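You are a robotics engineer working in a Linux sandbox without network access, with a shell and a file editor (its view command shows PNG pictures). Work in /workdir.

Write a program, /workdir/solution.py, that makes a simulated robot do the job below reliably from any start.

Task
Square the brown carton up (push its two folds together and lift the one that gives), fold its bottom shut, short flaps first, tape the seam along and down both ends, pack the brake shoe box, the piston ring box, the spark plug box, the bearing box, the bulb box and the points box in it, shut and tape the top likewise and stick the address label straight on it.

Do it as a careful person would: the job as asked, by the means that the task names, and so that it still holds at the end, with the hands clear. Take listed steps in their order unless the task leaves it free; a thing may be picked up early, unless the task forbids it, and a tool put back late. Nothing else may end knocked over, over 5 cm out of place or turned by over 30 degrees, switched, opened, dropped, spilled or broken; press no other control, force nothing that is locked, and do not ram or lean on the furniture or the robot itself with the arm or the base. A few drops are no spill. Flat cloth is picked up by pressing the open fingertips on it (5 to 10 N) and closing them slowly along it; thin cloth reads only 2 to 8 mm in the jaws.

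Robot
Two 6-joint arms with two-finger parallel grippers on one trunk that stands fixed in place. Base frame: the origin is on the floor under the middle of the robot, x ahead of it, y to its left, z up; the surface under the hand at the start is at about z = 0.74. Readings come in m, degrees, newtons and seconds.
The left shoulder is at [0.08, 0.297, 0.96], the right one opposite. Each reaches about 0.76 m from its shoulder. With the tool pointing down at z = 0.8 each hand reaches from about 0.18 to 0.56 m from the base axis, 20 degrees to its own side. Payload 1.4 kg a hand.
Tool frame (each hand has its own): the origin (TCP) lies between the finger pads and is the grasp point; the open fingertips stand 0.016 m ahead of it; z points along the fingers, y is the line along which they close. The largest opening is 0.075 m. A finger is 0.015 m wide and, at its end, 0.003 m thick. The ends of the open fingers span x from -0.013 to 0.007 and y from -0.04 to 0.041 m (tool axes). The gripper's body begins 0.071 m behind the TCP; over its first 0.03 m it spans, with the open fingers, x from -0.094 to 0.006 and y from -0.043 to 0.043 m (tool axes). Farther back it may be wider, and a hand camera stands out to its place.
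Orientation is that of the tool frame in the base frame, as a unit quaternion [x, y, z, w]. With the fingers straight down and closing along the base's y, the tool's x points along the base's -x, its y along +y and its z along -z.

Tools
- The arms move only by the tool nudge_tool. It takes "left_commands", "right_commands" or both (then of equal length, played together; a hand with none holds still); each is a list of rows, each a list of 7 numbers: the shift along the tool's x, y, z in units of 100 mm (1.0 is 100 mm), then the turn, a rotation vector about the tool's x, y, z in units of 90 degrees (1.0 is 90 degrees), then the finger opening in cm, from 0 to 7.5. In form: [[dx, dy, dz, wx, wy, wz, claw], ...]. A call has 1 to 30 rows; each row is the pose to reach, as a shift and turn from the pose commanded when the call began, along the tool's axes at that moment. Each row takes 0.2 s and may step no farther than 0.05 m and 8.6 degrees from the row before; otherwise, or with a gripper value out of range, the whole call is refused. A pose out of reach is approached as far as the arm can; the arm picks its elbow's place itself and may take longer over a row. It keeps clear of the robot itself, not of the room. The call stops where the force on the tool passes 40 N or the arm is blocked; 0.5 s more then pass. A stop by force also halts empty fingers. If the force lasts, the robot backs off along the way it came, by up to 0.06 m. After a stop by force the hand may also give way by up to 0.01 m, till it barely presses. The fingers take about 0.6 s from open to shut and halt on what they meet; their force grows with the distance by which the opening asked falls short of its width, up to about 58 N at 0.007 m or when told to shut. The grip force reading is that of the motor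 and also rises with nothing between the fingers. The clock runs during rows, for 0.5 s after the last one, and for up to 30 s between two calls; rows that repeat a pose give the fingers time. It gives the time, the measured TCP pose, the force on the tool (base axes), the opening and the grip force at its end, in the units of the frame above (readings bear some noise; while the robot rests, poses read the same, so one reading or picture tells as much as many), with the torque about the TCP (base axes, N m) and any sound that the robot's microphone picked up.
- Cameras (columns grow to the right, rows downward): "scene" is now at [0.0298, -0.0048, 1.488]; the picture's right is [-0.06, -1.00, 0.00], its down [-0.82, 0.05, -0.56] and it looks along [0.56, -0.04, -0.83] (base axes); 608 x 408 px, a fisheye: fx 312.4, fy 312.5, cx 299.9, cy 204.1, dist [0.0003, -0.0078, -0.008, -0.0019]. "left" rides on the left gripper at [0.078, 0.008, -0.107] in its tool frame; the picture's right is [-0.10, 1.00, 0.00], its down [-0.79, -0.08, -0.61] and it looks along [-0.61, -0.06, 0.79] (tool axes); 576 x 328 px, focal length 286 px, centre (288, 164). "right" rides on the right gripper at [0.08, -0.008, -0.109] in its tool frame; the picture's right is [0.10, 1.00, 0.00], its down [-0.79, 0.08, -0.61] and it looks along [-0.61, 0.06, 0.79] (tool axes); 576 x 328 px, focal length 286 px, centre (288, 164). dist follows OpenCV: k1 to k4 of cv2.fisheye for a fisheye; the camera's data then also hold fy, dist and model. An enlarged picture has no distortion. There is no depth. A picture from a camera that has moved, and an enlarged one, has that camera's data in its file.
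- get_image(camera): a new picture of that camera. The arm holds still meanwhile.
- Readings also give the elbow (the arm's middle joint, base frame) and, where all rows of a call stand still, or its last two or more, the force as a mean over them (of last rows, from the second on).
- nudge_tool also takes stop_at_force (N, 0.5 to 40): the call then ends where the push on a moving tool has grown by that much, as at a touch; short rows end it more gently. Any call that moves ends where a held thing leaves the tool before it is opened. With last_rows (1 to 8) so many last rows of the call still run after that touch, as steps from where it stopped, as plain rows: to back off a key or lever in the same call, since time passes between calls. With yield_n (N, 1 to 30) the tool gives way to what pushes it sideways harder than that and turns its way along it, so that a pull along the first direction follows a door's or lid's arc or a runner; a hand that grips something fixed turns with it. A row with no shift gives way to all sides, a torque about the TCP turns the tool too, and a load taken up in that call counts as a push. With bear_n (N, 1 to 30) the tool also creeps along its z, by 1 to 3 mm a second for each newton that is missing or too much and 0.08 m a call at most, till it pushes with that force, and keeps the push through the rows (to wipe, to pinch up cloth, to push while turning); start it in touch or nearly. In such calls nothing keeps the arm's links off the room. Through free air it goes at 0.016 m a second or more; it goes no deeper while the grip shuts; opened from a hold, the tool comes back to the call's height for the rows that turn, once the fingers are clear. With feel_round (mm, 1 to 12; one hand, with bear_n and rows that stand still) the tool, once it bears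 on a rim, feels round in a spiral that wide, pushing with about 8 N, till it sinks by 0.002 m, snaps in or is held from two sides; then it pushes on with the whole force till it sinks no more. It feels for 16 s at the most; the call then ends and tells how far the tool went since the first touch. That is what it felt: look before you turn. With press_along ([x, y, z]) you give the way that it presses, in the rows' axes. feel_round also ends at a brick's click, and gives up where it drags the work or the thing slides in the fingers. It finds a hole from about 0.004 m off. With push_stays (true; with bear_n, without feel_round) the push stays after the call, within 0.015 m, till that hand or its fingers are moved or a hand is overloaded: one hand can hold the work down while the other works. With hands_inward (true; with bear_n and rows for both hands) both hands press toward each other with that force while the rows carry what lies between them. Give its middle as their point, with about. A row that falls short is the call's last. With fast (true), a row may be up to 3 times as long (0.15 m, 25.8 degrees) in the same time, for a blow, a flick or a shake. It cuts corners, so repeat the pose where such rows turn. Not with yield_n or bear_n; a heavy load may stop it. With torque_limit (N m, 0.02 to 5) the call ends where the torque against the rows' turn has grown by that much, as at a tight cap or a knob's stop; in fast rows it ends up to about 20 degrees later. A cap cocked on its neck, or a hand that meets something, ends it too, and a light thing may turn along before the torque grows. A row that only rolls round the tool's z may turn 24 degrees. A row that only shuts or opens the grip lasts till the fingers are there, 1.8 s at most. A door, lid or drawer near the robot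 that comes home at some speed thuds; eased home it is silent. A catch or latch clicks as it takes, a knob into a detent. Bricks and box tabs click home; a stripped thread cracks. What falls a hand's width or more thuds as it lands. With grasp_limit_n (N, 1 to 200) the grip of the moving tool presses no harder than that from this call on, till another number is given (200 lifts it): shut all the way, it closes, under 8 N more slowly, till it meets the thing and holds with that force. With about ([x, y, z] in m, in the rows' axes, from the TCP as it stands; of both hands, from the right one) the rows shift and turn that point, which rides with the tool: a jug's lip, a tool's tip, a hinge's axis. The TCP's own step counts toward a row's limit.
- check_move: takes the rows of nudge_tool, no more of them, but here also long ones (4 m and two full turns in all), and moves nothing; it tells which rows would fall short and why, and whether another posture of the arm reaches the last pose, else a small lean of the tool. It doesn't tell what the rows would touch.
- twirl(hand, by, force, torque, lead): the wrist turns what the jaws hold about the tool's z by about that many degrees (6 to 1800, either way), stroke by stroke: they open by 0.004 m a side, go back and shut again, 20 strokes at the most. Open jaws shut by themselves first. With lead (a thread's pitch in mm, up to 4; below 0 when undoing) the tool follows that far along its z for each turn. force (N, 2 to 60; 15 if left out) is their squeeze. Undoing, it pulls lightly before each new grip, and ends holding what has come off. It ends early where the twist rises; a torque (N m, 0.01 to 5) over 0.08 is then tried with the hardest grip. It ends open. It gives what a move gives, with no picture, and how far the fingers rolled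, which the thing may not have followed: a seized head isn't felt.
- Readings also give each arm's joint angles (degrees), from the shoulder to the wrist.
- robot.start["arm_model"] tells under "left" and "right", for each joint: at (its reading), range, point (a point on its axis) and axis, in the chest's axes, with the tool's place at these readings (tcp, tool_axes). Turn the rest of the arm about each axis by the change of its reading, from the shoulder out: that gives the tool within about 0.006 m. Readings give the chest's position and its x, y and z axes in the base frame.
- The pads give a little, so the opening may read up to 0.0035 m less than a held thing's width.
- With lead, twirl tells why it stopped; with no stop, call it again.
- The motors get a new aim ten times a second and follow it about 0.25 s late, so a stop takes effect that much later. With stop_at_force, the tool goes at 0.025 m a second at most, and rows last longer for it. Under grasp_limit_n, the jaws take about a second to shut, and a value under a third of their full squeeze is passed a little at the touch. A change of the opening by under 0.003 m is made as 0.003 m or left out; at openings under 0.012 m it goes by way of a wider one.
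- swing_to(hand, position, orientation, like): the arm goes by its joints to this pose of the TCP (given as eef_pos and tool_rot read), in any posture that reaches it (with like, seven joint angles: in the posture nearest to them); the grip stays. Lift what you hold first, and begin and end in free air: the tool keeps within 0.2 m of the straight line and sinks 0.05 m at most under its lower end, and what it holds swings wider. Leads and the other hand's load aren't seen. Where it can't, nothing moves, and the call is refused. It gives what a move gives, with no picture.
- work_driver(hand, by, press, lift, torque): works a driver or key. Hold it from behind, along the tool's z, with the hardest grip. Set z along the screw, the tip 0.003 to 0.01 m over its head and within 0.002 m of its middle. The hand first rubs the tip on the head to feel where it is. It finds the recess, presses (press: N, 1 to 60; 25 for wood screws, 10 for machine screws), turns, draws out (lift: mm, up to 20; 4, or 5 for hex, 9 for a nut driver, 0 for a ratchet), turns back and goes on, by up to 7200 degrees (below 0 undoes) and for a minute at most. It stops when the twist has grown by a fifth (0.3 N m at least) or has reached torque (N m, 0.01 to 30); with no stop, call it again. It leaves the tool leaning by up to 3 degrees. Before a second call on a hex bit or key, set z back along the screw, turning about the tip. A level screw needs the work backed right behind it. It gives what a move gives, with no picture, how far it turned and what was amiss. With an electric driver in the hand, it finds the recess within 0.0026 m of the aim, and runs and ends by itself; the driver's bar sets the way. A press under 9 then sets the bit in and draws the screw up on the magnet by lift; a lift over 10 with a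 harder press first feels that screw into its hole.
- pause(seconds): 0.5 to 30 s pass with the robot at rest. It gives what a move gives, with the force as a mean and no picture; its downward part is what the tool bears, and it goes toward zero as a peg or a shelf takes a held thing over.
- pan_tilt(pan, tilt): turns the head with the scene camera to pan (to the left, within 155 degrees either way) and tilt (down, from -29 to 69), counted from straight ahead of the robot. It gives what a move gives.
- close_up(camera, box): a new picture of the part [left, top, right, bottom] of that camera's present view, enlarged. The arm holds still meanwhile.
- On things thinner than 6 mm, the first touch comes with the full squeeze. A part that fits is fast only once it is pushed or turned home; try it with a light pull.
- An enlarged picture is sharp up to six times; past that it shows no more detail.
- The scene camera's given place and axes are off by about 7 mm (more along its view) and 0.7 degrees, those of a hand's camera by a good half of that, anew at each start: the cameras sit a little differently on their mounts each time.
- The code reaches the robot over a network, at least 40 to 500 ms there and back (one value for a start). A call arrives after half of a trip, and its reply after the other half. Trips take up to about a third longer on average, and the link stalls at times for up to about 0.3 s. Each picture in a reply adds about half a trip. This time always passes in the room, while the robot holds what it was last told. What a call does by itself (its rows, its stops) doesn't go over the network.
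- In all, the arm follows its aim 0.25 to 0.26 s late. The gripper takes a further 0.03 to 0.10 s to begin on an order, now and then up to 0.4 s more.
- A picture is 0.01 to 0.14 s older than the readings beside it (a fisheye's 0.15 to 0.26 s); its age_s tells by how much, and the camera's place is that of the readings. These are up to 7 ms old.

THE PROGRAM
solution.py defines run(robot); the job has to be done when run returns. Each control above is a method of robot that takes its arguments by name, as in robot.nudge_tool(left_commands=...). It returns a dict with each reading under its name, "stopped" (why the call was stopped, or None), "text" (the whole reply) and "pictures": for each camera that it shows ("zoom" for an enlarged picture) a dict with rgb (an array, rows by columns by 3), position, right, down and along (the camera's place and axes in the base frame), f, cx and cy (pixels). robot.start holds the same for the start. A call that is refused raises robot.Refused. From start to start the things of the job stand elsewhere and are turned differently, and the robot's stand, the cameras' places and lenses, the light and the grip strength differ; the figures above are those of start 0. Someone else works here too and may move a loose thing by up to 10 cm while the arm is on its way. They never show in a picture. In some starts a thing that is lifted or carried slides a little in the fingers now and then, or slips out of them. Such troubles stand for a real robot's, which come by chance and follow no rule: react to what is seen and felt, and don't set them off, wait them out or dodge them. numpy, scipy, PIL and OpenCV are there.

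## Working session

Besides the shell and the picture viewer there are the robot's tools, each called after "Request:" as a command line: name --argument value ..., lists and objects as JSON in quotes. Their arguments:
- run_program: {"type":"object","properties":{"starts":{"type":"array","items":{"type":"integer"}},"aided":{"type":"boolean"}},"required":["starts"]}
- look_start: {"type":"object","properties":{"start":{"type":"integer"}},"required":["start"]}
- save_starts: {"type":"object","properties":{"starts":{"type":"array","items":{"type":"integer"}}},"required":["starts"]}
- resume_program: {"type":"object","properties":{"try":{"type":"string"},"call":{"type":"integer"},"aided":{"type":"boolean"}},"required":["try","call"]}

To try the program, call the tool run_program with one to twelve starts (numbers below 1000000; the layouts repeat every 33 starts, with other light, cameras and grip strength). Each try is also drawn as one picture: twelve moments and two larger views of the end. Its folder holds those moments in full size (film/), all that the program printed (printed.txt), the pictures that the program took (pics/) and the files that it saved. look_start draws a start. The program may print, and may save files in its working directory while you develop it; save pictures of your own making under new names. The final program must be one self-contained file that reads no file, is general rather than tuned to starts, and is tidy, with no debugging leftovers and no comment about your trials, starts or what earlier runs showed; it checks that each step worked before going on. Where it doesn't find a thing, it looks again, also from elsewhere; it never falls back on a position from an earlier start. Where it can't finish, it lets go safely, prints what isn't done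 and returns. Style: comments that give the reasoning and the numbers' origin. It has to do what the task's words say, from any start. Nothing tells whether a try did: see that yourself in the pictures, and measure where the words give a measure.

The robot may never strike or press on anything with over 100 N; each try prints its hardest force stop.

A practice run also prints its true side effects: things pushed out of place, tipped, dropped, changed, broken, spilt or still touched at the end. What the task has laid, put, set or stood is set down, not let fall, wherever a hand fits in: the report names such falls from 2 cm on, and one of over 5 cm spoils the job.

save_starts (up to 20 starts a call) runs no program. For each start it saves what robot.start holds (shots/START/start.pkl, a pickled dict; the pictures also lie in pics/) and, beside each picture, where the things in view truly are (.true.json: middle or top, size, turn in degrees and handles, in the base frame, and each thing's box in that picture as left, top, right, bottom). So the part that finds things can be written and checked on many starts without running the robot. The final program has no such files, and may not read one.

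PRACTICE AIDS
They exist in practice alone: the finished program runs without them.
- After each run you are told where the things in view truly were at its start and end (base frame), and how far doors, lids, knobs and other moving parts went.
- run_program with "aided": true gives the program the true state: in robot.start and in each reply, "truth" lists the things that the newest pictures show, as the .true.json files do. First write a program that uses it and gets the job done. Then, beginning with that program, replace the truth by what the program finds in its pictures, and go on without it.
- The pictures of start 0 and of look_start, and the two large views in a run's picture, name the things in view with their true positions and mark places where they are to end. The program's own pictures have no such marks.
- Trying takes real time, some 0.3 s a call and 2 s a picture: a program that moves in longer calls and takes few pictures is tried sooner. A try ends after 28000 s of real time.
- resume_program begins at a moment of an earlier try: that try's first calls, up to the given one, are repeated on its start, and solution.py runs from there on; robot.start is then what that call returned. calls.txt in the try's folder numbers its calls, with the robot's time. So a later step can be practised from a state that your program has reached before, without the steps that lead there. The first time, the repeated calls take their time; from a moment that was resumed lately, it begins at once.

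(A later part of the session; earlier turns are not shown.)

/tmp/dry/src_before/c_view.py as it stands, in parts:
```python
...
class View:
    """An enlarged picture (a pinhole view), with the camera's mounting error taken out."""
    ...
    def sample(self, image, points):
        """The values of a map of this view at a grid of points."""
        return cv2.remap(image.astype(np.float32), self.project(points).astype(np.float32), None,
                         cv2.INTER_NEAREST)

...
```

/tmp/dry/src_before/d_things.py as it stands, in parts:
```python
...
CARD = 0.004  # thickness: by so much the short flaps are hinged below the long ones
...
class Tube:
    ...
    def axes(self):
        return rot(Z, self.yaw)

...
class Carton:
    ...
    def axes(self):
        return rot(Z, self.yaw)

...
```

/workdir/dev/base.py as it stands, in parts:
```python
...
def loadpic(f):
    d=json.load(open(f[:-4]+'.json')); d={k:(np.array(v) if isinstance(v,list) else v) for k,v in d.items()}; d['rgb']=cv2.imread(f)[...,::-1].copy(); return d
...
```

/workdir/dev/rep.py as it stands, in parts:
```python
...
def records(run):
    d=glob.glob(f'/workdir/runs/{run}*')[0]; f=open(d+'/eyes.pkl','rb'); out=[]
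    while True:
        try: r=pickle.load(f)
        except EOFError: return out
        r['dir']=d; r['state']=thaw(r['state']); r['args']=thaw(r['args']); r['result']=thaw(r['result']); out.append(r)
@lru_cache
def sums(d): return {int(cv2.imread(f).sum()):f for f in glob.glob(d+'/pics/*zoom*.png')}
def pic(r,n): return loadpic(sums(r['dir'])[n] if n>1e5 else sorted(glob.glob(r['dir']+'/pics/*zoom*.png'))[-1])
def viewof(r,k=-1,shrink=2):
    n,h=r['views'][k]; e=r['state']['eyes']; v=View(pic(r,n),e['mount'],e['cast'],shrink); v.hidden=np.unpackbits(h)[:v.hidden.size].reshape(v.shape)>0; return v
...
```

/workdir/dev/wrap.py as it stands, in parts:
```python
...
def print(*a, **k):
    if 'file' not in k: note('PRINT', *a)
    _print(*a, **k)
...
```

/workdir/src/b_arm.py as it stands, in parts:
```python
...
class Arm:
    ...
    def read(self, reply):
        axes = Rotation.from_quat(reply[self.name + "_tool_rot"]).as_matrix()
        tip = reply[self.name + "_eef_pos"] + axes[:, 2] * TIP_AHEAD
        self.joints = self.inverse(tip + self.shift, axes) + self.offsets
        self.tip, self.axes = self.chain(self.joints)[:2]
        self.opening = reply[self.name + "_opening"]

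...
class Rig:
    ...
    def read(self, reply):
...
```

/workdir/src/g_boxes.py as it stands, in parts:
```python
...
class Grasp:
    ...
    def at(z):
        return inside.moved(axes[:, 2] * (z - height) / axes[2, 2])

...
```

View /workdir/v/m.png

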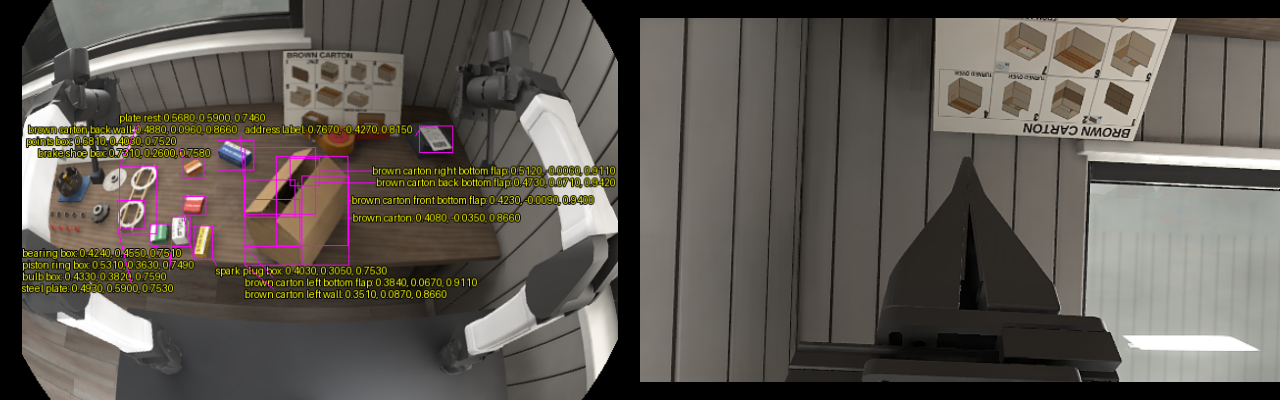

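```bash
cd /workdir && grep -a "=====\|PRINT" runs/135_start111/log.txt | cut -c1-100 | tail -12; python dev/tp.py 135_start111 0 | cut -c1-900; cat dev/ov.py; ls runs/135_start111 | grep -a "seam" 
```

```text
257  520.8 ===== 4 folding the short bottom flaps real 391
282  565.4 ===== 5 folding the long bottom flaps real 424
319  658.6 ===== 6 taping the bottom real 492
432  890.7 PRINT the tape does not cover the seam; trying again
436  897.8 ===== 6 taping the bottom real 745
532 1087.3 PRINT the tape does not cover the seam; trying again
536 1094.4 ===== 6 taping the bottom real 984
631 1280.4 PRINT the tape does not cover the seam; trying again
635 1287.5 ===== 6 taping the bottom real 1230
739 1502.7 PRINT the tape does not cover the seam; trying again
743 1509.9 ===== 6 taping the bottom real 1506
845 1723.3 PRINT Stopped: the tape does not cover the seam. Not done: taping the bottom, laying the 
0 n351 step6 y66 sk-3 heldT [-7 8 0] L -157,-36 -121,-30 -121,-29 -121,-24 -121,-19 -121,-12 -121,-6 -122,-2 -120,3 -116,8 -127,22 -128,-29 -129,-33 -129,-37 -116,-50R -115,-46 -115,-34R -116,-22 -115,-13R -122,-8 -126,36x5 -124,29 -124,24 -97,17 -97,17 -98,20 -99,12R -96,12 -74,12R -49,12R -23,12R -1,12R L 20,11R 38,10R 52,8R 72,7x-4R 88,6R 91,7 96,7 101,7R 107,7 112,7 132,-19x-10 145,-13x10 140,-22x4 138,-23 136,-19 120,-10x-9R 120,-33R 120,-42 120,-47R 127,-52 142,-58x-5 164,-47x-4 186,-38 204,-30 226,-22S 246,-17 L 211,62 -182,-122x-399 -182,-123x-402 -181,-145x-402 -180,-149x-404 -179,-149x-403 -35,-97x-282
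"""ov.py run n1 n2..: overlays side by side"""
import cv2,numpy as np,glob,sys
import os; os.system("rm -f /workdir/v/m.png"); d=glob.glob('/workdir/runs/%s*'%sys.argv[1])[0]; ims=[]
for n in sys.argv[2:]:
    f=glob.glob(d+'/o%03d_*'%int(n)) if n.isdigit() else glob.glob(d+'/'+n)
    im=cv2.imread(f[0]); ims.append(cv2.resize(im,(int(int(os.environ.get("S",360))*im.shape[1]/im.shape[0]),int(os.environ.get("S",360)))))
rows=[np.hstack(ims[i:i+3]) for i in range(0,len(ims),3)]; W=max(r.shape[1] for r in rows)
cv2.imwrite('/workdir/v/m.png',np.vstack([np.pad(r,((0,0),(0,W-r.shape[1]),(0,0))) for r in rows]))
```

```bash
cd /workdir && grep -a "=====\|PRINT" runs/135_start119/log.txt | cut -c1-100 | tail -16; for n in $(grep -a "PRINT stopped" runs/135_start119/log.txt | awk '{print $1}'); do dev/m 135_start119 $((n-9)) $((n+3)) | cut -c1-130; echo; done
```

```text
284  605.5 ===== 4 folding the short bottom flaps real 441
306  644.6 ===== 5 folding the long bottom flaps real 471
345  750.9 ===== 6 taping the bottom real 545
364  795.4 PRINT stopped in row 1 (right hand): the force on the tool passed its limit at 79 N (the 
371  808.1 ===== 6 taping the bottom real 598
457  963.3 PRINT stopped in row 23 (right hand): the held thing left the tool; the commanded pose is
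463  974.3 ===== 6 taping the bottom real 781
577 1199.4 ===== 7 laying the carton down real 1053
608 1281.9 ===== 8 standing it upright real 1131
623 1315.8 ===== 9 packing the boxes real 1165
761 1584.4 ===== 10 folding the short top flaps real 1406
791 1643.5 ===== 11 folding the long top flaps real 1471
833 1747.0 ===== 12 taping the top real 1572
929 1921.6 ===== 13 sticking on the label real 1848
990 2070.7 ===== 14 putting the tape gun back real 2018
1013 2118.0 PRINT Done.
355 r [.531 -.447 .846] e[6 0 3] o21.8 
357 r [.254 -.421 .813] e[4 -10 19] r4 o22.0 
358 r [.253 -.418 .806] e[3 -8 12] r5 o21.8 
359 r [.252 -.415 0.8] e[2 -5 6] r6 o21.8 
360 r [.25 -.412 .797] e[1 -2 3] r6 o21.8 
361 r [.249 -.412 .797] e[0 -2 3] r6 o21.8 
362 r [.247 -.412 .797] e[-2 -1 26] r6 o21.8 
363 r [.247 -.409 .793] e[-3 1 26] r6 o21.8 
364 ! stopped in row 1 (right hand): the force on the tool passed its limit at 79 N 
364 r [.247 -.403 .772] e[0 0 0] o42.7 
364 PRINT stopped in row 1 (right hand): the force on the tool passed its limit at 79 N 
365 l [.486 .41 1.126] e[0 0 0] r [.25 -.401 .773] e[3 1 1] o50.6 
366 r [.255 -.201 .774] e[-5 -4 -6] o50.6 

448 r [.281 .088 .858] e[0 -8 -13] o21.8 
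449 r [.262 .103 .869] e[-1 -2 -8] o21.8 
450 r [.245 .114 .878] e[-1 -1 -4] o21.8 
451 r [.228 .124 .887] e[0 0 -2] o21.8 
452 ! heard: snap
452 r [.211 .134 .894] e[0 1 -1] o21.8 
453 r [.191 .144 .899] e[-1 2 -2] o21.8 
454 l [.436 .138 .97] e[-2 -1 0] 
455 r [.227 .129 .976] e[2 3 -1] o21.8 
457 ! stopped in row 23 (right hand): the held thing left the tool; the commanded pose is now the measured one stopped in row 23 (
457 PRINT stopped in row 23 (right hand): the held thing left the tool; the commanded pose is now the measured one; trying again
458 l [.487 .409 1.128] e[0 -1 0] r [.287 -.377 .861] e[5 -9 14] r3 
```

```bash
cd /workdir && dev/m 135_start119 346 356 | cut -c1-130; grep -a "^ *36[2-7] " runs/135_start119/log.txt | cut -c1-260; sed -n '/^class Gun/,/^def /p' src/d_things.py; grep -a "^ *36[2-5]" runs/135_start119/calls.txt | cut -c1-250
```

```text
346 carton Carton [.412 .026 62.5 -2.812 61.25 90. 60. 90.] 
347 gun (array([.426, -.392, .769]), -3)
347 > move_gun
347 > take_gun False
349 gun (array([.426, -.392, .769]), -3)
350 r [.33 -.404 .797] e[3 -1 4] o60.3 
351 r [.33 -.404 .792] e[3 0 4] o60.3 
352 r [.328 -.403 .789] e[1 0 1] o60.3 
353 r [.327 -.404 .749] e[0 -1 1] o60.3 
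354 r [.327 -.404 .748] e[0 -1 0] o21.8 
355 r [.531 -.447 .846] e[6 0 3] o21.8 
362  793.1      r [ 0.247 -0.412  0.797] e[-2 -1 26] r6 o21.8 
363  794.4      r [ 0.247 -0.409  0.793] e[-3  1 26] r6 o21.8 
364  795.4    ! stopped in row 1 (right hand): the force on the tool passed its limit at 79 N (the readings are from after the stop); the commanded pose is now the measured one stopped in row 1 (right hand): the force on the tool passed its limit at 79 N (the 
364  795.4      r [ 0.247 -0.403  0.772] e[0 0 0] r0 o42.7 
364  795.4 PRINT stopped in row 1 (right hand): the force on the tool passed its limit at 79 N (the readings are from after the stop); the commanded pose is now the measured one; trying again
365  797.0      l [0.486 0.41  1.126] e[0 0 0] r0 o0.0 r [ 0.25  -0.401  0.773] e[3 1 1] r1 o50.6 
366  798.7      r [ 0.255 -0.201  0.774] e[-5 -4 -6] r1 o50.6 
class Gun:
    """The tape gun. Its x runs from the handle to the roller and its z along the roll's axle."""

    origin: np.ndarray
    axes: np.ndarray
    HEIGHT = TABLE + 0.029  # of the origin while it lies on its side
    WEIGHT, CENTRE = 4.3, vec(0.04, 0, 0)  # from the joint torques while it is held
    ROLL, ROLL_RADIUS = vec(0.036, 0.01, 0), 0.055
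    ROLLER, ROLLER_RADIUS = vec(0.1415, -0.05, 0), 0.012
    HANDLE = 0.025  # its width
    GRIP = vec(-0.05, -0.016, 0)  # on the handle, as near the roll as the fingers can go
    SPHERES = vec(*[(x, -0.016, 0, 0.016) for x in np.linspace(-0.14, -0.04, 6)],
                  *[(*(vec(0.036, 0.01, 0) + 0.029 * heading(a)), 0.028)
                    for a in range(0, 360, 45)],
                  *[(0.1415, -0.05, z, 0.012) for z in (-0.016, 0, 0.016)],
                  *[(0.11, -0.025, z, 0.017) for z in (-0.011, 0.011)])

    @property
    def centre(self):
        return self.at(self.CENTRE)

    def at(self, point):
        return self.origin + self.axes @ point

    def blocks(self):
        return [Block(self.at(centre), self.axes, vec(*half)) for centre, half in (
            ((-0.0875, -0.016, 0), (0.066, 0.0125, 0.012)), (self.ROLL, (0.05, 0.05, 0.027)),
            ((0.12, -0.035, 0), (0.033, 0.028, 0.027)))]

    def parts(self):
        """What shows red or orange: the handle and the roll."""
        rim = self.ROLL + self.ROLL_RADIUS * rot(Z, np.arange(0, 360, 15))[:, :, 0]
        roll = np.vstack([rim + 0.025 * Z, rim - 0.025 * Z])
        return [self.blocks()[0].corners(), self.origin + roll @ self.axes.T]

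    def band(self):
        """The tape, 0.048 wide, on its way from the roll round the roller."""
        rim = self.ROLLER + self.ROLLER_RADIUS * rot(Z, np.arange(0, 360, 45))[:, :, 0]
        edge = np.vstack([rim, self.ROLL + self.ROLL_RADIUS * X])
        return self.origin + np.vstack([edge + 0.024 * Z, edge - 0.024 * Z]) @ self.axes.T

    def points(self):
        return placed(self.SPHERES, self.origin, self.axes)


def lying(point, yaw, half):
362 793.1 s nudge_tool
363 794.4 s nudge_tool
364 795.4 s nudge_tool
365 797.0 s nudge_tool
```

```bash
cd /workdir/dev && cat > s_.py <<'E'
exec(open('rep.py').read())
R=records('135_start111'); ims=[]
for r in R:
    if r['name']=='seam_taped':
        v=viewof(r); c=r['args'][0]
        line = c.at(0, 0, CARD) + np.linspace(-0.09, 0.09, 10)[:, None] * c.axes[:, 1]
        seam, beside = (np.median([v.sample(v.chroma[..., 0], line[None] + side * x * c.axes[:, 0]) for side, x in product((-1, 1), across)], 0) for across in ((0.002, 0.007, 0.012), (0.045, 0.05, 0.055)))
        print(r['n'],seam.round(2),beside.round(2)); ims.append(cv2.resize(pic(r,r['views'][-1][0])['rgb'][...,::-1],(480,480)))
cv2.imwrite('/workdir/v/m.png',np.hstack([ims[0],ims[-1]]))
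E
python s_.py
```

```text
Traceback (most recent call last):
  File "/workdir/dev/s_.py", line 9, in <module>
    cv2.imwrite('/workdir/v/m.png',np.hstack([ims[0],ims[-1]]))
                                              ~~~^^^
IndexError: list index out of range
```

View /workdir/v/m.png

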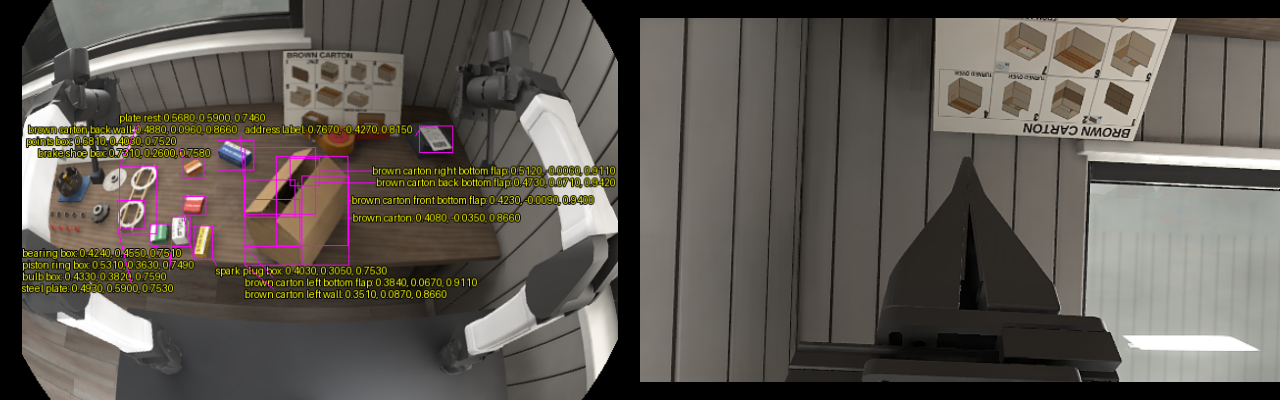

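```bash
cd /workdir/dev && cat wrap.py | head -90
```

```text
# ================================================================ development wrapper
import pickle, base64, zlib, time, traceback
np.set_printoptions(precision=3, suppress=True, linewidth=220)
class D: trace = False; n = 0; t = 0; truth = {}; fresh = {}; log = open('log.txt', 'w', buffering=1); views = []; rec = open('eyes.pkl', 'wb'); bench = None; last = None
def note(*a): print('%3d %6.1f' % (D.n, D.t), *a, file=D.log)
def freeze(o):
    if isinstance(o, Arm) and freeze.deep: return ('@arm', o.name)
    if type(o).__name__ in ('Goal', 'Load', 'Block', 'Tube', 'Carton', 'Gun'): return ('@', type(o).__name__, freeze(vars(o)))
    if isinstance(o, dict): return {k: freeze(v) for k, v in o.items()}
    if isinstance(o, (list, tuple)): return [freeze(v) for v in o]
    return o
freeze.deep = True
def thaw(o):
    if isinstance(o, tuple) and o[0] == '@': return globals()[o[1]](**thaw(o[2]))
    if isinstance(o, dict): return {k: thaw(v) for k, v in o.items()}
    if isinstance(o, list): return [thaw(v) for v in o]
    return o
def parts_of(b): return {'bench': b, 'eyes': b.eyes, 'left': b.left, 'right': b.right}
def snapshot(b): return {k: freeze({n: v for n, v in vars(o).items() if n not in ('rig', 'eyes', 'left', 'right', 'arms', 'head')}) for k, o in parts_of(b).items()}
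class Proxy:
    def __init__(s, r): s.r = r; s.start = r.start; s.Refused = r.Refused
    def __getattr__(s, name):
        def call(**k):
            rep = getattr(s.r, name)(**k)
            if name == 'check_move': return rep
            D.n += 1; D.t = rep.get('t', D.t); D.last = rep
            D.fresh = {t['name']: t for t in rep.get('truth') or []}; D.truth.update(D.fresh)
            x = [l for l in rep['text'].split('\n') if l.startswith(('heard', 'stopped')) or 'reach' in l]
            if rep['stopped'] or x: note('   !', rep['stopped'] or '', *[l[:150] for l in x])
            return rep
        return call
def true_carton():
    T = D.truth; t = T.get('brown carton')
    if not t: return ''
    o = 'T%s y%d t%d' % (np.array(t['centre']), wrap(t['yaw'] + 90 - 45, 180) + 45, t['tilt'])
    if t['tilt'] > 80:
        y = t['yaw'] + 90; c = vec(*t['centre']) + heading(y) * SHORT; o = 'T%s y%d t%d' % (c, wrap(y - 45, 180) + 45, t['tilt'])
    return o + ' ' + ' '.join(''.join(w[0] for w in n.split()[2:]) + '=%.0f' % v['now'] for n, v in sorted(T.items()) if n.startswith('brown carton') and 'now' in v and abs(v['now']) > 3 and (n.endswith('flap') or 'right' in n))
def true_roller(rig):
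    T = D.truth; g = D.fresh.get('red tape gun')
    if not (g and rig.right.load and rig.right.load.name == GUN): return ''
    if 'brown carton' not in T: return ''
    a = vec(*T['brown carton']['centre']); u = heading(T['brown carton']['yaw'])
    if 'brown carton back wall' in D.fresh and 'brown carton' in D.fresh: D.across = vec(*T['brown carton back wall']['centre']) - a
    b = a + getattr(D, 'across', 0)
    if u[0] > 0: u = -u
    mid = (a + b) / 2 + Z * WALL / 2; c = vec(*g['centre']); v = vec(*g['handles'][0]) - c
    lean = np.degrees(np.arctan2(v @ u, v[2]) - np.arctan2(0.016, 0.094))
    along = (c - mid) @ u + 0.05 * cos(lean) - 0.1415 * sin(lean); up = (c - mid)[2] - 0.05 * sin(lean) - 0.1415 * cos(lean)
    if not hasattr(D, 'mid0') or D.mid0 is None: D.mid0 = mid
    return 'ROLLER %.0f,%.0f/%.0f m%.0f' % (along * 1e3, up * 1e3, lean, (mid - D.mid0) @ u * 1e3)
def overlay(v, parts, name):
    im = cv2.resize(v.picture['rgb'], v.shape[::-1], interpolation=cv2.INTER_AREA)[..., ::-1].copy()
    im[v.hidden] = im[v.hidden] // 2 + np.uint8([60, 0, 0])
    for p in parts: cv2.drawContours(im, cv2.findContours(v.draw([p]), 0, 1)[0], -1, (0, 255, 0))
    cv2.imwrite('o%03d_%s.jpg' % (D.n, name), im)
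def watch(cls, name, after):
    f = getattr(cls, name)
    def g(s, *a, **k):
        D.views = []; r = f(s, *a, **k)
        try:
            after(s, r, *a)
            pickle.dump(dict(n=D.n, name=name, args=freeze(a), result=freeze(r) if name != 'fingertip' else None, views=[v[:2] for v in D.views], state=snapshot(D.bench), truth=dict(D.truth)), D.rec); D.rec.flush()
        except Exception: note(traceback.format_exc())
        return r
    setattr(cls, name, g)
_view = Eyes.view
def view(s, *a, **k):
    v = _view(s, *a, **k); D.views.append((int(v.picture['rgb'].sum()), np.packbits(v.hidden), v)); return v
Eyes.view = view
def a_carton(s, r, g, *a):
    note('carton', r and '%s %s' % (type(r).__name__, r.numbers().round(3)), true_carton()); overlay(D.views[-1][2], (r or g[0]).parts(), 'carton')
def err(r, n, turn=0, period=180):
    t = D.truth.get(n)
    if not r or not t: return r and (r.centre, round(yaw_of(r)))
    c = r.origin if isinstance(r, Gun) else r.centre
    return '%s y%.0f err %s %.0f%s' % (c, yaw_of(r), ((c - t['centre']) * 1e3).round(), wrap(yaw_of(r) - t['yaw'] - turn, period), ' tilt %d' % t['tilt'] if t['tilt'] else '')
def a_box(s, r, n, g, c): note(n, err(r, n, 0, 90)); (r or overlay(D.views[-1][2], g.parts(), 'box'))
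def a_gun(s, r, *a): note('gun', err(r, 'red tape gun', 0, 360)); overlay(D.views[-1][2], r.parts() if r else [], 'gun')
def a_label(s, r, *a): note('label', err(r, 'address label', 90)); overlay(D.views[-1][2], r.parts() if r else [], 'label')
def world(arm, g): return Gun(arm.tip + arm.axes @ g.origin, arm.axes @ g.axes)
def a_held(s, r, arm, h):
    t = D.fresh.get('red tape gun'); w = world(arm, r or h)
    c = D.bench.carton; e = ''
    if t:
        o = vec(*t['centre']); v = (vec(*t['handles'][0]) - o) @ c.axes; lean = np.degrees(np.arctan2(v[1], v[2]) - np.arctan2(0.016, 0.094))
        true = o + c.axes @ vec(-v[0] * 1.5, 0.05 * cos(lean) - 0.1415 * sin(lean), -0.05 * sin(lean) - 0.1415 * cos(lean))
        e = '%s %.0f %.0f' % (((w.at(Gun.ROLLER) - true) @ c.axes * 1e3).round(), lean, np.degrees(v[0] / 0.095))
```

```bash
cd /workdir/dev && sed -n '90,200p' wrap.py | cut -c1-220; cat > s_.py <<'E'
exec(open('rep.py').read())
R=records('135_start111'); ims=[]
for n in (431,844):
    r=[r for r in R if r['n']==n][0]; c=r['result']; e=r['state']['eyes']
    files=sorted(glob.glob(r['dir']+'/pics/*zoom*.png')); f=files[files.index(sums(r['dir'])[r['views'][-1][0]])+1]
    v=View(loadpic(f),e['mount'],e['cast'],2)
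    line = c.at(0, 0, CARD) + np.linspace(-0.09, 0.09, 10)[:, None] * c.axes[:, 1]
    seam, beside = (np.median([v.sample(v.chroma[..., 0], line[None] + side * x * c.axes[:, 0]) for side, x in product((-1, 1), across)], 0) for across in ((0.002, 0.007, 0.012), (0.045, 0.05, 0.055)))
    print(r['n'],seam.round(2),beside.round(2)); ims.append(cv2.resize(cv2.imread(f),(480,480)))
cv2.imwrite('/workdir/v/m.png',np.hstack([ims[0],ims[-1]]))
E
python s_.py
```

```text
        e = '%s %.0f %.0f' % (((w.at(Gun.ROLLER) - true) @ c.axes * 1e3).round(), lean, np.degrees(v[0] / 0.095))
    note('held gun', bool(r), ((w.at(Gun.ROLLER) - world(arm, h).at(Gun.ROLLER)) @ c.axes * 1e3).round(), e)
    overlay(D.views[-1][2], [w.band()], 'held')
watch(Eyes, 'carton', a_carton); watch(Eyes, 'box', a_box); watch(Eyes, 'gun', a_gun); watch(Eyes, 'label', a_label); watch(Eyes, 'held_gun', a_held)
watch(Eyes, 'fingertip', lambda s, r, arm: note('tip', arm.name, arm.tip, r and ((r[1] - r[0].project(arm.tip)) / r[0].scale(arm.tip) * 1e3).round(1)))
_hv = Eyes.hand_view
def hv(s, arm):
    v = _hv(s, arm); D.views.append((int(v.picture['rgb'].sum()), np.packbits(v.hidden), v)); return v
Eyes.hand_view = hv
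_fb = Eyes.fit_box
def fb(s, *a, **k):
    r = _fb(s, *a, **k); D.fits = getattr(D, 'fits', [])[-2:] + [r]; return r
Eyes.fit_box = fb
def a_off(s, r, arm, n, box):
    q, b = max(D.fits, key=lambda f: f[0]); d = b.centre - box.centre
    note('OFFSET', arm.name[0], n[:3], (d * 1e3).round()[:2], 'y%.0f q%.2f' % (wrap(yaw_of(b) - yaw_of(box)), q), arm.joints.round()); overlay(D.views[-1][2], b.parts(), 'hand')
watch(Eyes, 'box_offset', a_off)
watch(Eyes, 'calibrate_hand', lambda s, r, arm: note('HAND', arm.name, (s.hands[arm.name][0][:2] * 1e3).round(1), s.hands[arm.name][1]))
_move = Rig.move
def move(s, paths, *a, **k):
    first = next(iter(paths.values()))
    if D.trace and isinstance(first, list):
        for i in range(len(first)): move(s, {arm: p[i] for arm, p in paths.items()}, *a, **{**k, 'hold': k.get('hold', 0) * (i == len(first) - 1)})
        return
    try: _move(s, paths, *a, **k)
    finally:
        note('    ', *['%s %s e%s r%.0f%s o%.1f' % (arm.name[0], arm.contact(), ((arm.contact() - arm.contact(arm.aim)) * 1e3).round().astype(int), norm(turn_between(arm.axes, arm.aim.axes)), ' F%.0f' % norm(arm.aim.push
        if D.trace:
            f = D.last; s.read(s.robot.get_image(camera='scene')); note('          ', true_roller(s), true_carton(), 'f', *[f.get(a.name + '_wrist_force') for a in paths], *['%s=%s' % (n[13:15], v['centre']) for n, v in 
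Rig.move = move
_print = print
def print(*a, **k):
    if 'file' not in k: note('PRINT', *a)
    _print(*a, **k)
def traced(name):
    f = globals()[name]
    def g(*a, **k):
        D.mid0 = None; note('>', name, *[x for x in a[1:] if isinstance(x, (str, bool))]); D.trace, was = name in TRACE, D.trace
        try: return f(*a, **k)
        finally: D.trace = was
    globals()[name] = g
for _n in 'calibrate shift_box carry_box turn_box take_box pack_box drag_flat fold_short_flaps lift_fold lay_label slide_stroke start_fold tumble tip_up break_long_flaps press_long_flaps take_gun move_gun lay_tape take_l
if TRIES:
    _att=Bench.attempt
    Bench.attempt=lambda s,a,*x,**k:_att(s,a,*x,tries=TRIES)
def staged(k, what, step):
    def g(b):
        if k < FIRST: return
        pickle.dump((D.n, snapshot(b)), open('ck%02d.pkl' % k, 'ab'))
        if k >= LAST: raise SystemExit
        note('=====', k, what, 'real %.0f' % (time.time() - T0))
        if k == 1: note('mount', b.eyes.mount * [1e3, 1e3, 1e3, 1, 1, 1], [(a.offsets, a.shift * 1e3) for a in b.arms], b.eyes.edge, b.eyes.wall, b.spot, [(f.centre[:2], f.half[:2]) for f in b.fixtures[1:]])
        return globals().get(step.__name__, step)(b)
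    return what, g
T0 = time.time(); STEPS = tuple(staged(k, *s) for k, s in enumerate(STEPS))
_init = Bench.__init__
def init(s, robot):
    _init(s, robot); D.bench = s
    if STATES:
        global FIRST, LAST
        FIRST, LAST, STATE = STATES[min(STATES, key=lambda t: abs(t - robot.start['t']))]; D.t = robot.start['t']
        D.n, st = pickle.loads(zlib.decompress(base64.b64decode(STATE)))
        for k, o in parts_of(s).items(): vars(o).update(thaw(st[k]))
        s.eyes.pan = None; s.eyes.turn(0)
Bench.__init__ = init
_run = run
def run(robot):
    try: _run(Proxy(robot))
    except SystemExit: pass
    finally:
        with suppress(Exception):
            for n, t in sorted(D.truth.items()): note('TRUE', n, *[t.get(k) for k in ('centre', 'yaw', 'tilt', 'now') if k in t])
        note('END real %.0f' % (time.time() - T0)); _print('calls', D.n, 't', D.t, 'real %.0f' % (time.time() - T0))
431 [[0.36 0.33 0.3  0.26 0.23 0.2  0.18 0.17 0.16 0.16]] [[0.2  0.2  0.2  0.2  0.19 0.19 0.19 0.18 0.15 0.18]]
844 [[0.38 0.37 0.34 0.31 0.27 0.24 0.21 0.19 0.17 0.15]] [[0.2  0.2  0.2  0.2  0.2  0.19 0.19 0.18 0.17 0.18]]
```

View /workdir/v/m.png

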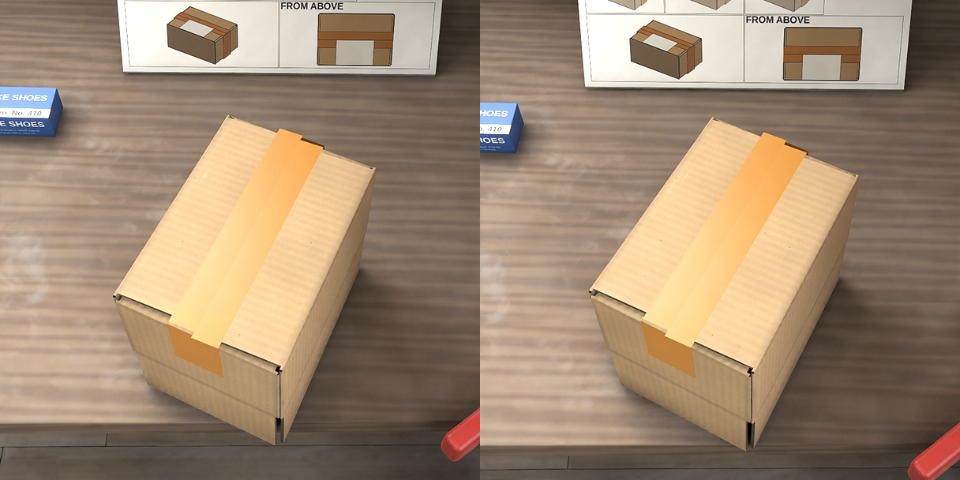

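```bash
cd /workdir/dev && sed -n '/^class View/,/def project/p' ../src/c_view.py; sed -n '/def mask/,/def table_light/p' ../src/c_view.py; cat > s_.py <<'E'
exec(open('rep.py').read())
for d in sorted(glob.glob('/workdir/runs/1[23][1258]_*')):
    run=os.path.basename(d)
    try: R=records(run)
    except Exception: continue
    L=open(d+'/log.txt',errors='ignore').read().split('\n'); out=[]
    for k in (7,13):
        ns=[int(l.split()[0]) for l in L if f'===== {k} ' in l or k==7 and 'cover the seam' in l][:1]
        for n in ns:
            rs=[r for r in R if r['n']==n-1 and r['name']=='carton']
            if not rs: continue
            r=rs[0]; c=r['result']; e=r['state']['eyes']
            files=sorted(glob.glob(r['dir']+'/pics/*zoom*.png'))
            try: f=files[files.index(sums(r['dir'])[r['views'][-1][0]])+1]
            except Exception: continue
            v=View(loadpic(f),e['mount'],e['cast'],2)
            line = c.at(0, 0, CARD) + np.linspace(-0.09, 0.09, 10)[:, None] * c.axes[:, 1]
            D=[np.subtract(*(np.median([v.sample(v.chroma[..., j], line[None] + side * x * c.axes[:, 0]) for side, x in product((-1, 1), across)], 0) for across in ((0.002, 0.007, 0.012), (0.045, 0.05, 0.055))))[0] for j in (0,1)]
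            out.append('%.2f %.2f %.2f'%(D[0].min(),D[1].min(),(D[0]+D[1]).min()))
    if out: print(run[4:],*out,sep=' | ')
E
python s_.py
```

```text
class View:
    """An enlarged picture (a pinhole view), with the camera's mounting error taken out."""

    def __init__(self, picture, mount, cast, shrink=2):
        rgb = cv2.resize(picture["rgb"], None, fx=1 / shrink, fy=1 / shrink,
                         interpolation=cv2.INTER_AREA)
        logs = np.log(cv2.GaussianBlur(rgb.astype(np.float32), (0, 0), 0.7) + 4)
        self.chroma = logs[..., :2] - logs[..., 1:] - cast
        self.light = logs.mean(-1)
        self.glare = rgb[..., 0] > 243  # the red is cut off there, and with it log(R/G)
        self.white = (rgb.max(-1) > 243) & (rgb.min(-1) > 185)  # too bright to show its colour
        self.shape = self.light.shape
        self.focal = picture["f"] / shrink
        self.middle = vec(picture["cx"], picture["cy"]) / shrink - 0.5
        self.hidden = np.zeros(self.shape, bool)
        self.picture = picture
        self.remount(mount)

    def remount(self, mount):
        """mount: the camera's shift (3 numbers) and turn (3 more) from where it is said to be."""
        given = np.column_stack([self.picture[axis] for axis in ("right", "down", "along")])
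        self.position = self.picture["position"] + given @ mount[:3]
        self.axes = given @ turned(mount[3:])

    def project(self, points):
    def mask(self, *colours):
        found = np.zeros(self.shape, bool)
        for colour in colours:
            low, high = np.transpose(COLOURS[colour])
            found |= ((self.chroma > low) & (self.chroma < high)).all(-1)
            if colour == "card":
                found |= self.glare & (self.chroma[..., 1] > 0.2) & (self.chroma[..., 1] < high[1])
        return found

    def likeness_to_card(self):
        """From -1 to 1. Shade can shift the table's colour halfway to the carton's, so the line
        between the two is drawn softly, and where the fewest pixels lie."""
        brown, yellowness = self.mask("wood", "card"), self.chroma[..., 1]
        levels = np.arange(0.24, 0.335, 0.01)
        counts = (abs(yellowness[brown][:, None] - levels) < 0.02).sum(0) + 1
        level = levels[np.argmin(counts * (1 + 10 * abs(levels - 0.28)))]
        likeness = np.where(brown, np.clip((yellowness - level) / 0.05, -1, 1), -1)
        return np.where(self.glare & self.mask("card"), 1, likeness)

    def table_light(self):
start46 | 0.09 0.04 0.13
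start53 | 0.07 0.03 0.11 | 0.08 0.03 0.11
start54 | 0.13 0.15 0.28 | 0.13 0.16 0.29
start55 | 0.11 0.09 0.19 | 0.10 0.10 0.20
start57 | 0.09 0.05 0.14 | 0.10 0.10 0.20
start58 | 0.12 0.13 0.24 | 0.12 0.17 0.30
start59 | 0.06 -0.01 0.06 | 0.08 0.01 0.09
start60 | 0.11 0.10 0.22
start61 | 0.07 0.03 0.10 | 0.07 0.03 0.11
start63 | 0.09 0.04 0.12 | 0.09 0.07 0.16
start64 | 0.12 0.11 0.23 | 0.13 0.16 0.29
start57 | 0.11 0.09 0.19 | 0.11 0.11 0.22
start62 | 0.07 0.02 0.09 | 0.08 0.04 0.12
start65 | 0.08 0.02 0.10 | 0.09 0.03 0.11
start66 | 0.11 0.08 0.19 | 0.10 0.08 0.19
start67 | 0.08 0.05 0.13
start68 | 0.07 0.02 0.09 | 0.09 0.03 0.12
start69 | 0.06 0.02 0.08 | 0.08 0.04 0.11
start70 | 0.12 0.12 0.24 | 0.12 0.13 0.25
start71 | 0.08 0.06 0.14 | 0.10 0.10 0.20
start72 | 0.08 0.05 0.13 | 0.09 0.07 0.16
start73 | 0.06 0.01 0.07 | 0.07 0.05 0.13
start76 | 0.12 0.14 0.26 | 0.12 0.14 0.26
start74 | 0.11 0.09 0.19 | 0.11 0.10 0.21
start75 | 0.11 0.11 0.22 | 0.11 0.13 0.24
start77 | 0.10 0.07 0.17 | 0.11 0.12 0.23
start78 | 0.11 0.11 0.22 | 0.12 0.14 0.26
start79 | 0.08 0.05 0.13 | 0.09 0.08 0.18
start80 | 0.11 0.11 0.22 | 0.11 0.12 0.23
start81 | 0.12 0.11 0.23 | 0.11 0.09 0.21
start82 | 0.10 0.11 0.21 | 0.12 0.16 0.28
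start83 | 0.09 0.09 0.19
start84 | 0.06 0.01 0.07 | 0.08 0.03 0.11
start85 | 0.09 0.02 0.11 | 0.09 0.04 0.13
start86 | 0.09 0.05 0.13 | 0.09 0.05 0.14
start87 | 0.13 0.14 0.26 | 0.14 0.20 0.34
start88 | 0.10 0.07 0.17 | 0.11 0.10 0.21
start89 | 0.09 0.06 0.15 | 0.09 0.07 0.17
start90 | 0.11 0.07 0.18 | 0.12 0.12 0.24
start91 | 0.11 0.11 0.22 | 0.12 0.15 0.27
start92 | 0.05 0.00 0.05 | 0.06 0.01 0.07
start93 | 0.10 0.06 0.16 | 0.10 0.10 0.20
start94 | 0.07 0.01 0.08 | 0.07 0.03 0.10
start95 | 0.08 0.02 0.10 | 0.08 0.03 0.11
start96 | 0.09 0.07 0.15 | 0.10 0.09 0.19
start97 | 0.12 0.15 0.27 | 0.12 0.17 0.30
start98 | 0.09 0.05 0.15
start103 | 0.10 0.08 0.18 | 0.11 0.11 0.23
start104 | 0.08 0.04 0.12 | 0.10 0.08 0.17
start105 | 0.09 0.07 0.16 | 0.10 0.09 0.19
start106 | 0.06 0.02 0.08 | 0.07 0.04 0.12
start111 | -0.02 0.08 0.07
start116 | 0.09 0.08 0.17 | 0.10 0.09 0.19
start119 | 0.08 0.02 0.09 | 0.10 0.06 0.16
start120 | 0.12 0.14 0.26 | 0.13 0.15 0.29
start123 | 0.11 0.08 0.19 | 0.11 0.11 0.22
start128 | 0.08 0.03 0.12 | 0.08 0.04 0.13
start131 | 0.08 0.04 0.12 | 0.09 0.07 0.16
```

```bash
cd /workdir && for r in 128 103 101 116; do echo "== $r"; grep -a "OFFSET\|PRINT\|HAND l" runs/135_start$r/log.txt | grep -a -B1 -A1 "PRINT.*\(hand\)" | cut -c1-110; done; grep -ah OFFSET runs/135_*/log.txt | grep -o "q[-0-9.]*" | cut -c2-4 | sort | uniq -c
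```

```text
== 128
 97  162.1 OFFSET l bra [-3. -2.] y3 q0.85 [ -5.  30. 105.  43.  75.   3.]
103  173.1 PRINT the brake shoe box is not in the hand; trying again
114  191.8 OFFSET l bra [-3. -2.] y2 q0.85 [ -5.  26. 110.  37.  75.   4.]
119  201.6 PRINT the brake shoe box is not in the hand; trying again
130  220.4 OFFSET l bra [-3. -2.] y4 q0.85 [ -6.  30. 104.  43.  75.   1.]
136  231.4 PRINT the brake shoe box is not in the hand; trying again
147  250.1 OFFSET l bra [-4. -2.] y3 q0.85 [ -6.  31. 104.  44.  75.   1.]
153  261.5 PRINT the brake shoe box is not in the hand; trying again
164  280.1 OFFSET l bra [-2.  2.] y2 q0.89 [  3.  22. 115.  38.  90.  10.]
== 103
545 1009.0 OFFSET l bra [-25. -23.] y-11 q0.37 [ -8.  76.  37.  12. 113.  24.]
552 1020.9 PRINT the brake shoe box is not in the hand; trying again
565 1039.8 OFFSET l bra [ 1. -5.] y0 q0.91 [-10.  77.  33.  14. 105.  20.]
575 1055.0 PRINT the brake shoe box is not in the hand; trying again
587 1072.7 OFFSET l bra [-1. -6.] y0 q0.80 [ -9.  77.  33.  16. 112.  26.]
619 1126.0 OFFSET l bra [1. 2.] y2 q0.97 [  2.  26. 107.  35.  89.   1.]
626 1140.6 PRINT stopped in row 7 (left hand): the held thing left the tool; the commanded pose is now the mea
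655 1162.8 PRINT the brake shoe box is not to be seen; moving the carton aside
== 101
103  169.3 OFFSET l spa [ 4. -3.] y3 q0.97 [-2. 45. 78. 54. 89. 47.]
109  181.9 PRINT the spark plug box is not in the hand; trying again
119  198.4 OFFSET l spa [10. -3.] y3 q0.97 [-3. 68. 36. 72. 92. 45.]
--
167  290.1 OFFSET l pis [-18.   9.] y9 q0.39 [22. 73. 38. 13. 98.  6.]
385  727.6 PRINT stopped in row 5 (right hand): the held thing left the tool; the commanded pose is now the me
412  773.9 PRINT the tape gun is not to be seen; trying again
== 116
142  271.8 OFFSET l pis [5. 5.] y0 q0.98 [   7.   62.   48.   69.   91. -104.]
150  289.6 PRINT the piston ring box is not in the hand; trying again
160  310.5 OFFSET l pis [4. 5.] y-1 q0.98 [   7.   61.   49.   68.   91. -104.]
      2 0.0
      3 0.3
      3 0.7
     12 0.8
    107 0.9
```

```bash
cd /workdir && dev/m 135_start128 92 104 | cut -c1-110; dev/m 135_start128 108 111 | cut -c1-110;  dev/m 135_start128 158 171 | cut -c1-110; echo; dev/m 135_start101 98 116 | cut -c1-110; echo;  dev/m 135_start116 138 157 | cut -c1-110; S=330 python dev/ov.py 135_start128 97 164
```

```text
92 piston ring box (array([.417, .381, .749]), 14)
92 > shift_box brake shoe box
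93 brake shoe box (array([.412, .28 , .758]), 9)
93 > carry_box brake shoe box
93 > take_box brake shoe box
95 brake shoe box (array([.411, .28 , .758]), 9)
96 l [.399 .281 .808] e[2 3 5] 
97 OFFSET l bra [-3. -2.] y3 q.85 [-5. 30. 105. 43. 75. 3.]
98 l [.395 .278 .801] e[2 2 5] 
99 l [.395 .276 .798] e[1 0 2] 
100 l [.394 .277 .796] e[0 1 0] 
101 l [.394 .276 .756] e[0 0 0] 
102 l [.393 .274 .755] e[-1 -2 -1] o57.4 
103 l [.393 .274 .755] e[-1 -2 -1] 
103 PRINT the brake shoe box is not in the hand; trying again
104 l [.393 .274 .756] e[0 0 0] r [.498 -.297 1.135] e[0 1 1] 
109 > shift_box brake shoe box
110 brake shoe box (array([.412, .281, .758]), 8)
110 > carry_box brake shoe box
110 > take_box brake shoe box
159 > shift_box brake shoe box
160 brake shoe box (array([.412, .282, .758]), 6)
160 > carry_box brake shoe box
160 > take_box brake shoe box
162 brake shoe box (array([.412, .282, .758]), 6)
163 l [.369 .277 .809] e[3 1 6] 
164 OFFSET l bra [-2. 2.] y2 q.89 [3. 22. 115. 38. 90. 10.]
165 l [.367 .278 .801] e[3 -1 5] 
166 l [.364 .278 .797] e[1 -1 1] 
167 l [.365 .278 .757] e[1 0 1] 
168 l [.364 .279 .756] e[0 0 0] o51.8 
169 l [.362 .277 .755] e[15 1 -1] r3 o51.5 
170 l [.35 .278 .754] e[3 1 -2] 
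171 l [.36 .279 .754] e[-3 1 -3] 

98 bulb box (array([.428, .383, .759]), 12)
98 > shift_box spark plug box
99 spark plug box (array([.486, .281, .753]), 49)
99 > carry_box spark plug box
99 > take_box spark plug box
101 spark plug box (array([.486, .281, .753]), 49)
102 l [.487 .278 .807] e[4 2 9] o49.8 
103 OFFSET l spa [4. -3.] y3 q.97 [-2. 45. 78. 54. 89. 47.]
104 l [.484 .276 .801] e[-3 3 3] o49.8 
105 l [.488 .274 .799] e[1 1 1] o49.8 
106 l [.492 .273 .762] e[5 -1 4] o49.8 
107 l [.486 .273 .757] e[-1 -1 -2] o49.8 
108 l [.486 .272 .757] e[-1 -1 -1] 
109 l [.486 .273 .757] e[-1 -1 -1] o50.5 
109 PRINT the spark plug box is not in the hand; trying again
110 l [.486 .273 .757] e[0 1 0] o50.5 r [.504 -.298 1.128] e[0 0 0] 
111 l [.482 .273 .788] e[-4 0 -9] o50.5 
114 > shift_box spark plug box
115 spark plug box (array([.569, .308, .753]), 48)
115 > carry_box spark plug box
115 > take_box spark plug box

138 piston ring box (array([.576, .277, .749]), -23)
138 > carry_box piston ring box
138 > take_box piston ring box
140 piston ring box (array([.576, .277, .749]), -23)
141 l [.581 .281 .802] e[3 -2 8] 
142 OFFSET l pis [5. 5.] y0 q.98 [7. 62. 48. 69. 91. -104.]
143 l [.582 .284 .796] e[-1 -5 2] 
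144 l [.583 .289 .797] e[0 0 3] 
145 l [.583 .289 .795] e[-1 0 1] 
146 l [.588 .288 .757] e[5 0 3] 
147 l [.58 .289 .746] e[-4 1 -8] 
148 l [.579 .289 .749] e[-4 1 -5] 
149 l [.588 .289 .761] e[4 1 7] 
150 l [.588 .289 .761] e[4 1 7] 
150 PRINT the piston ring box is not in the hand; trying again
151 l [.588 .289 .762] e[0 0 1] r [.498 -.298 1.145] e[0 0 0] 
152 l [.584 .289 .788] e[-4 0 -12] 
155 > shift_box piston ring box
156 piston ring box (array([.577, .277, .749]), -22)
156 > carry_box piston ring box
156 > take_box piston ring box
```

View /workdir/v/m.png

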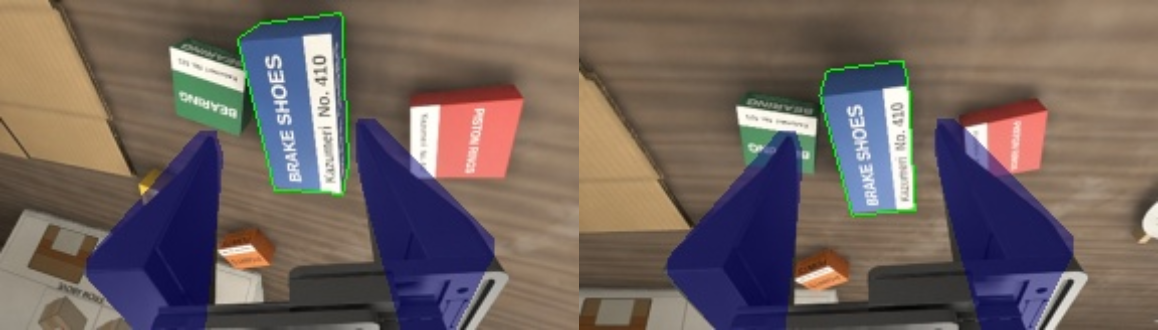

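```bash
cd /workdir && dev/m 135_start103 541 552 | cut -c1-100;  dev/m 135_start103 561 575 | cut -c1-100; echo;  dev/m 135_start103 622 670 | grep -v "None\|^... [lr] " | cut -c1-100; echo; n=$(grep -a "PRINT a pose" runs/135_start120/log.txt | awk '{print $1}'); dev/m 135_start120 $((n-5)) $((n)) | cut -c1-200;  grep -a "^ *$n .*!" runs/135_start120/log.txt; S=300 python dev/ov.py 135_start103 545 565 587
```

```text
541 brake shoe box (array([.77 , .483, .758]), 62)
541 > carry_box brake shoe box
541 > take_box brake shoe box
543 brake shoe box (array([.77 , .484, .758]), 61)
544 l [.755 .454 .812] e[1 0 9] 
545 OFFSET l bra [-25. -23.] y-11 q.37 [-8. 76. 37. 12. 113. 24.]
546 l [.753 .454 .802] e[-1 0 4] 
547 l [.753 .454 0.8] e[-1 0 2] 
548 l [.755 .454 0.8] e[1 -1 2] 
549 l [.755 .454 .799] e[1 0 1] 
550 l [.754 .454 .757] e[0 0 -1] 
551 l [.756 .455 .759] e[2 1 1] o57.5 
552 l [.756 .455 .759] e[2 1 1] 
552 PRINT the brake shoe box is not in the hand; trying again
561 brake shoe box (array([.773, .487, .758]), 56)
561 > carry_box brake shoe box
561 > take_box brake shoe box
563 brake shoe box (array([.772, .487, .758]), 55)
564 l [.76 .461 .818] e[6 1 15] 
565 OFFSET l bra [1. -5.] y0 q.91 [-10. 77. 33. 14. 105. 20.]
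566 l [.76 .456 .813] e[5 1 9] 
567 l [.749 .454 .783] e[-6 -2 -21] 
568 l [.757 .455 .802] e[1 -1 -2] 
569 l [.757 .455 .803] e[2 0 -1] 
570 l [.755 .455 .799] e[-1 -1 -5] 
571 l [.754 .456 .77] e[-1 0 6] 
572 l [.757 .455 .77] e[1 0 6] 
573 l [.758 .456 .769] e[3 1 5] 
574 l [.753 .455 .757] e[-2 0 -7] o58.0 
575 l [.754 .453 .756] e[-1 -2 -8] 
575 PRINT the brake shoe box is not in the hand; trying again

626 ! stopped in row 7 (left hand): the held thing left the tool; the commanded pose is now the meas
626 PRINT stopped in row 7 (left hand): the held thing left the tool; the commanded pose is now the 
633 carton Carton [.429 .077 -3. 3.375 -1.25 0. -1.25 -1.25] 
655 PRINT the brake shoe box is not to be seen; moving the carton aside
656 carton Carton [.429 .077 -3. 3. -1.25 0. -1.25 -1.25] 
656 > slide_stroke
659 carton Carton [.429 .077 -3. 3.375 -1.25 0. -1.25 -1.25] 
663 carton Carton [.451 .035 -33.5 2.812 -1.25 -1.25 0. 0.] 
663 > slide_stroke
666 carton Carton [.452 .035 -33.5 2.438 -1.25 -1.25 2.5 1.25] 
670 carton Carton [.447 .007 -68.5 1.312 -1.25 -1.25 1.25 0.] 
670 > shift_box brake shoe box

946 r [.661 -.236 .804] e[4 1 10] o21.7 
947 r [.659 -.237 .798] e[2 0 4] o21.7 
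948 r [.658 -.237 .795] e[1 0 1] o21.7 
949 r [.666 -.235 .785] e[10 2 14] r3 o21.7 
950 r [.666 -.235 .779] e[9 2 12] r3 o21.7 
951 ! right hand out of reach, approached as far as the arm can: row 1 (row 1: the arm can't take that pose from this posture; sho
951 r [.666 -.235 .78] e[0 0 0] o50.9 
951 PRINT a pose was out of reach; trying again
951 1714.5    !  right hand out of reach, approached as far as the arm can: row 1 (row 1: the arm can't take that pose from this posture; short by 0.0 m and 3.0 degree
```

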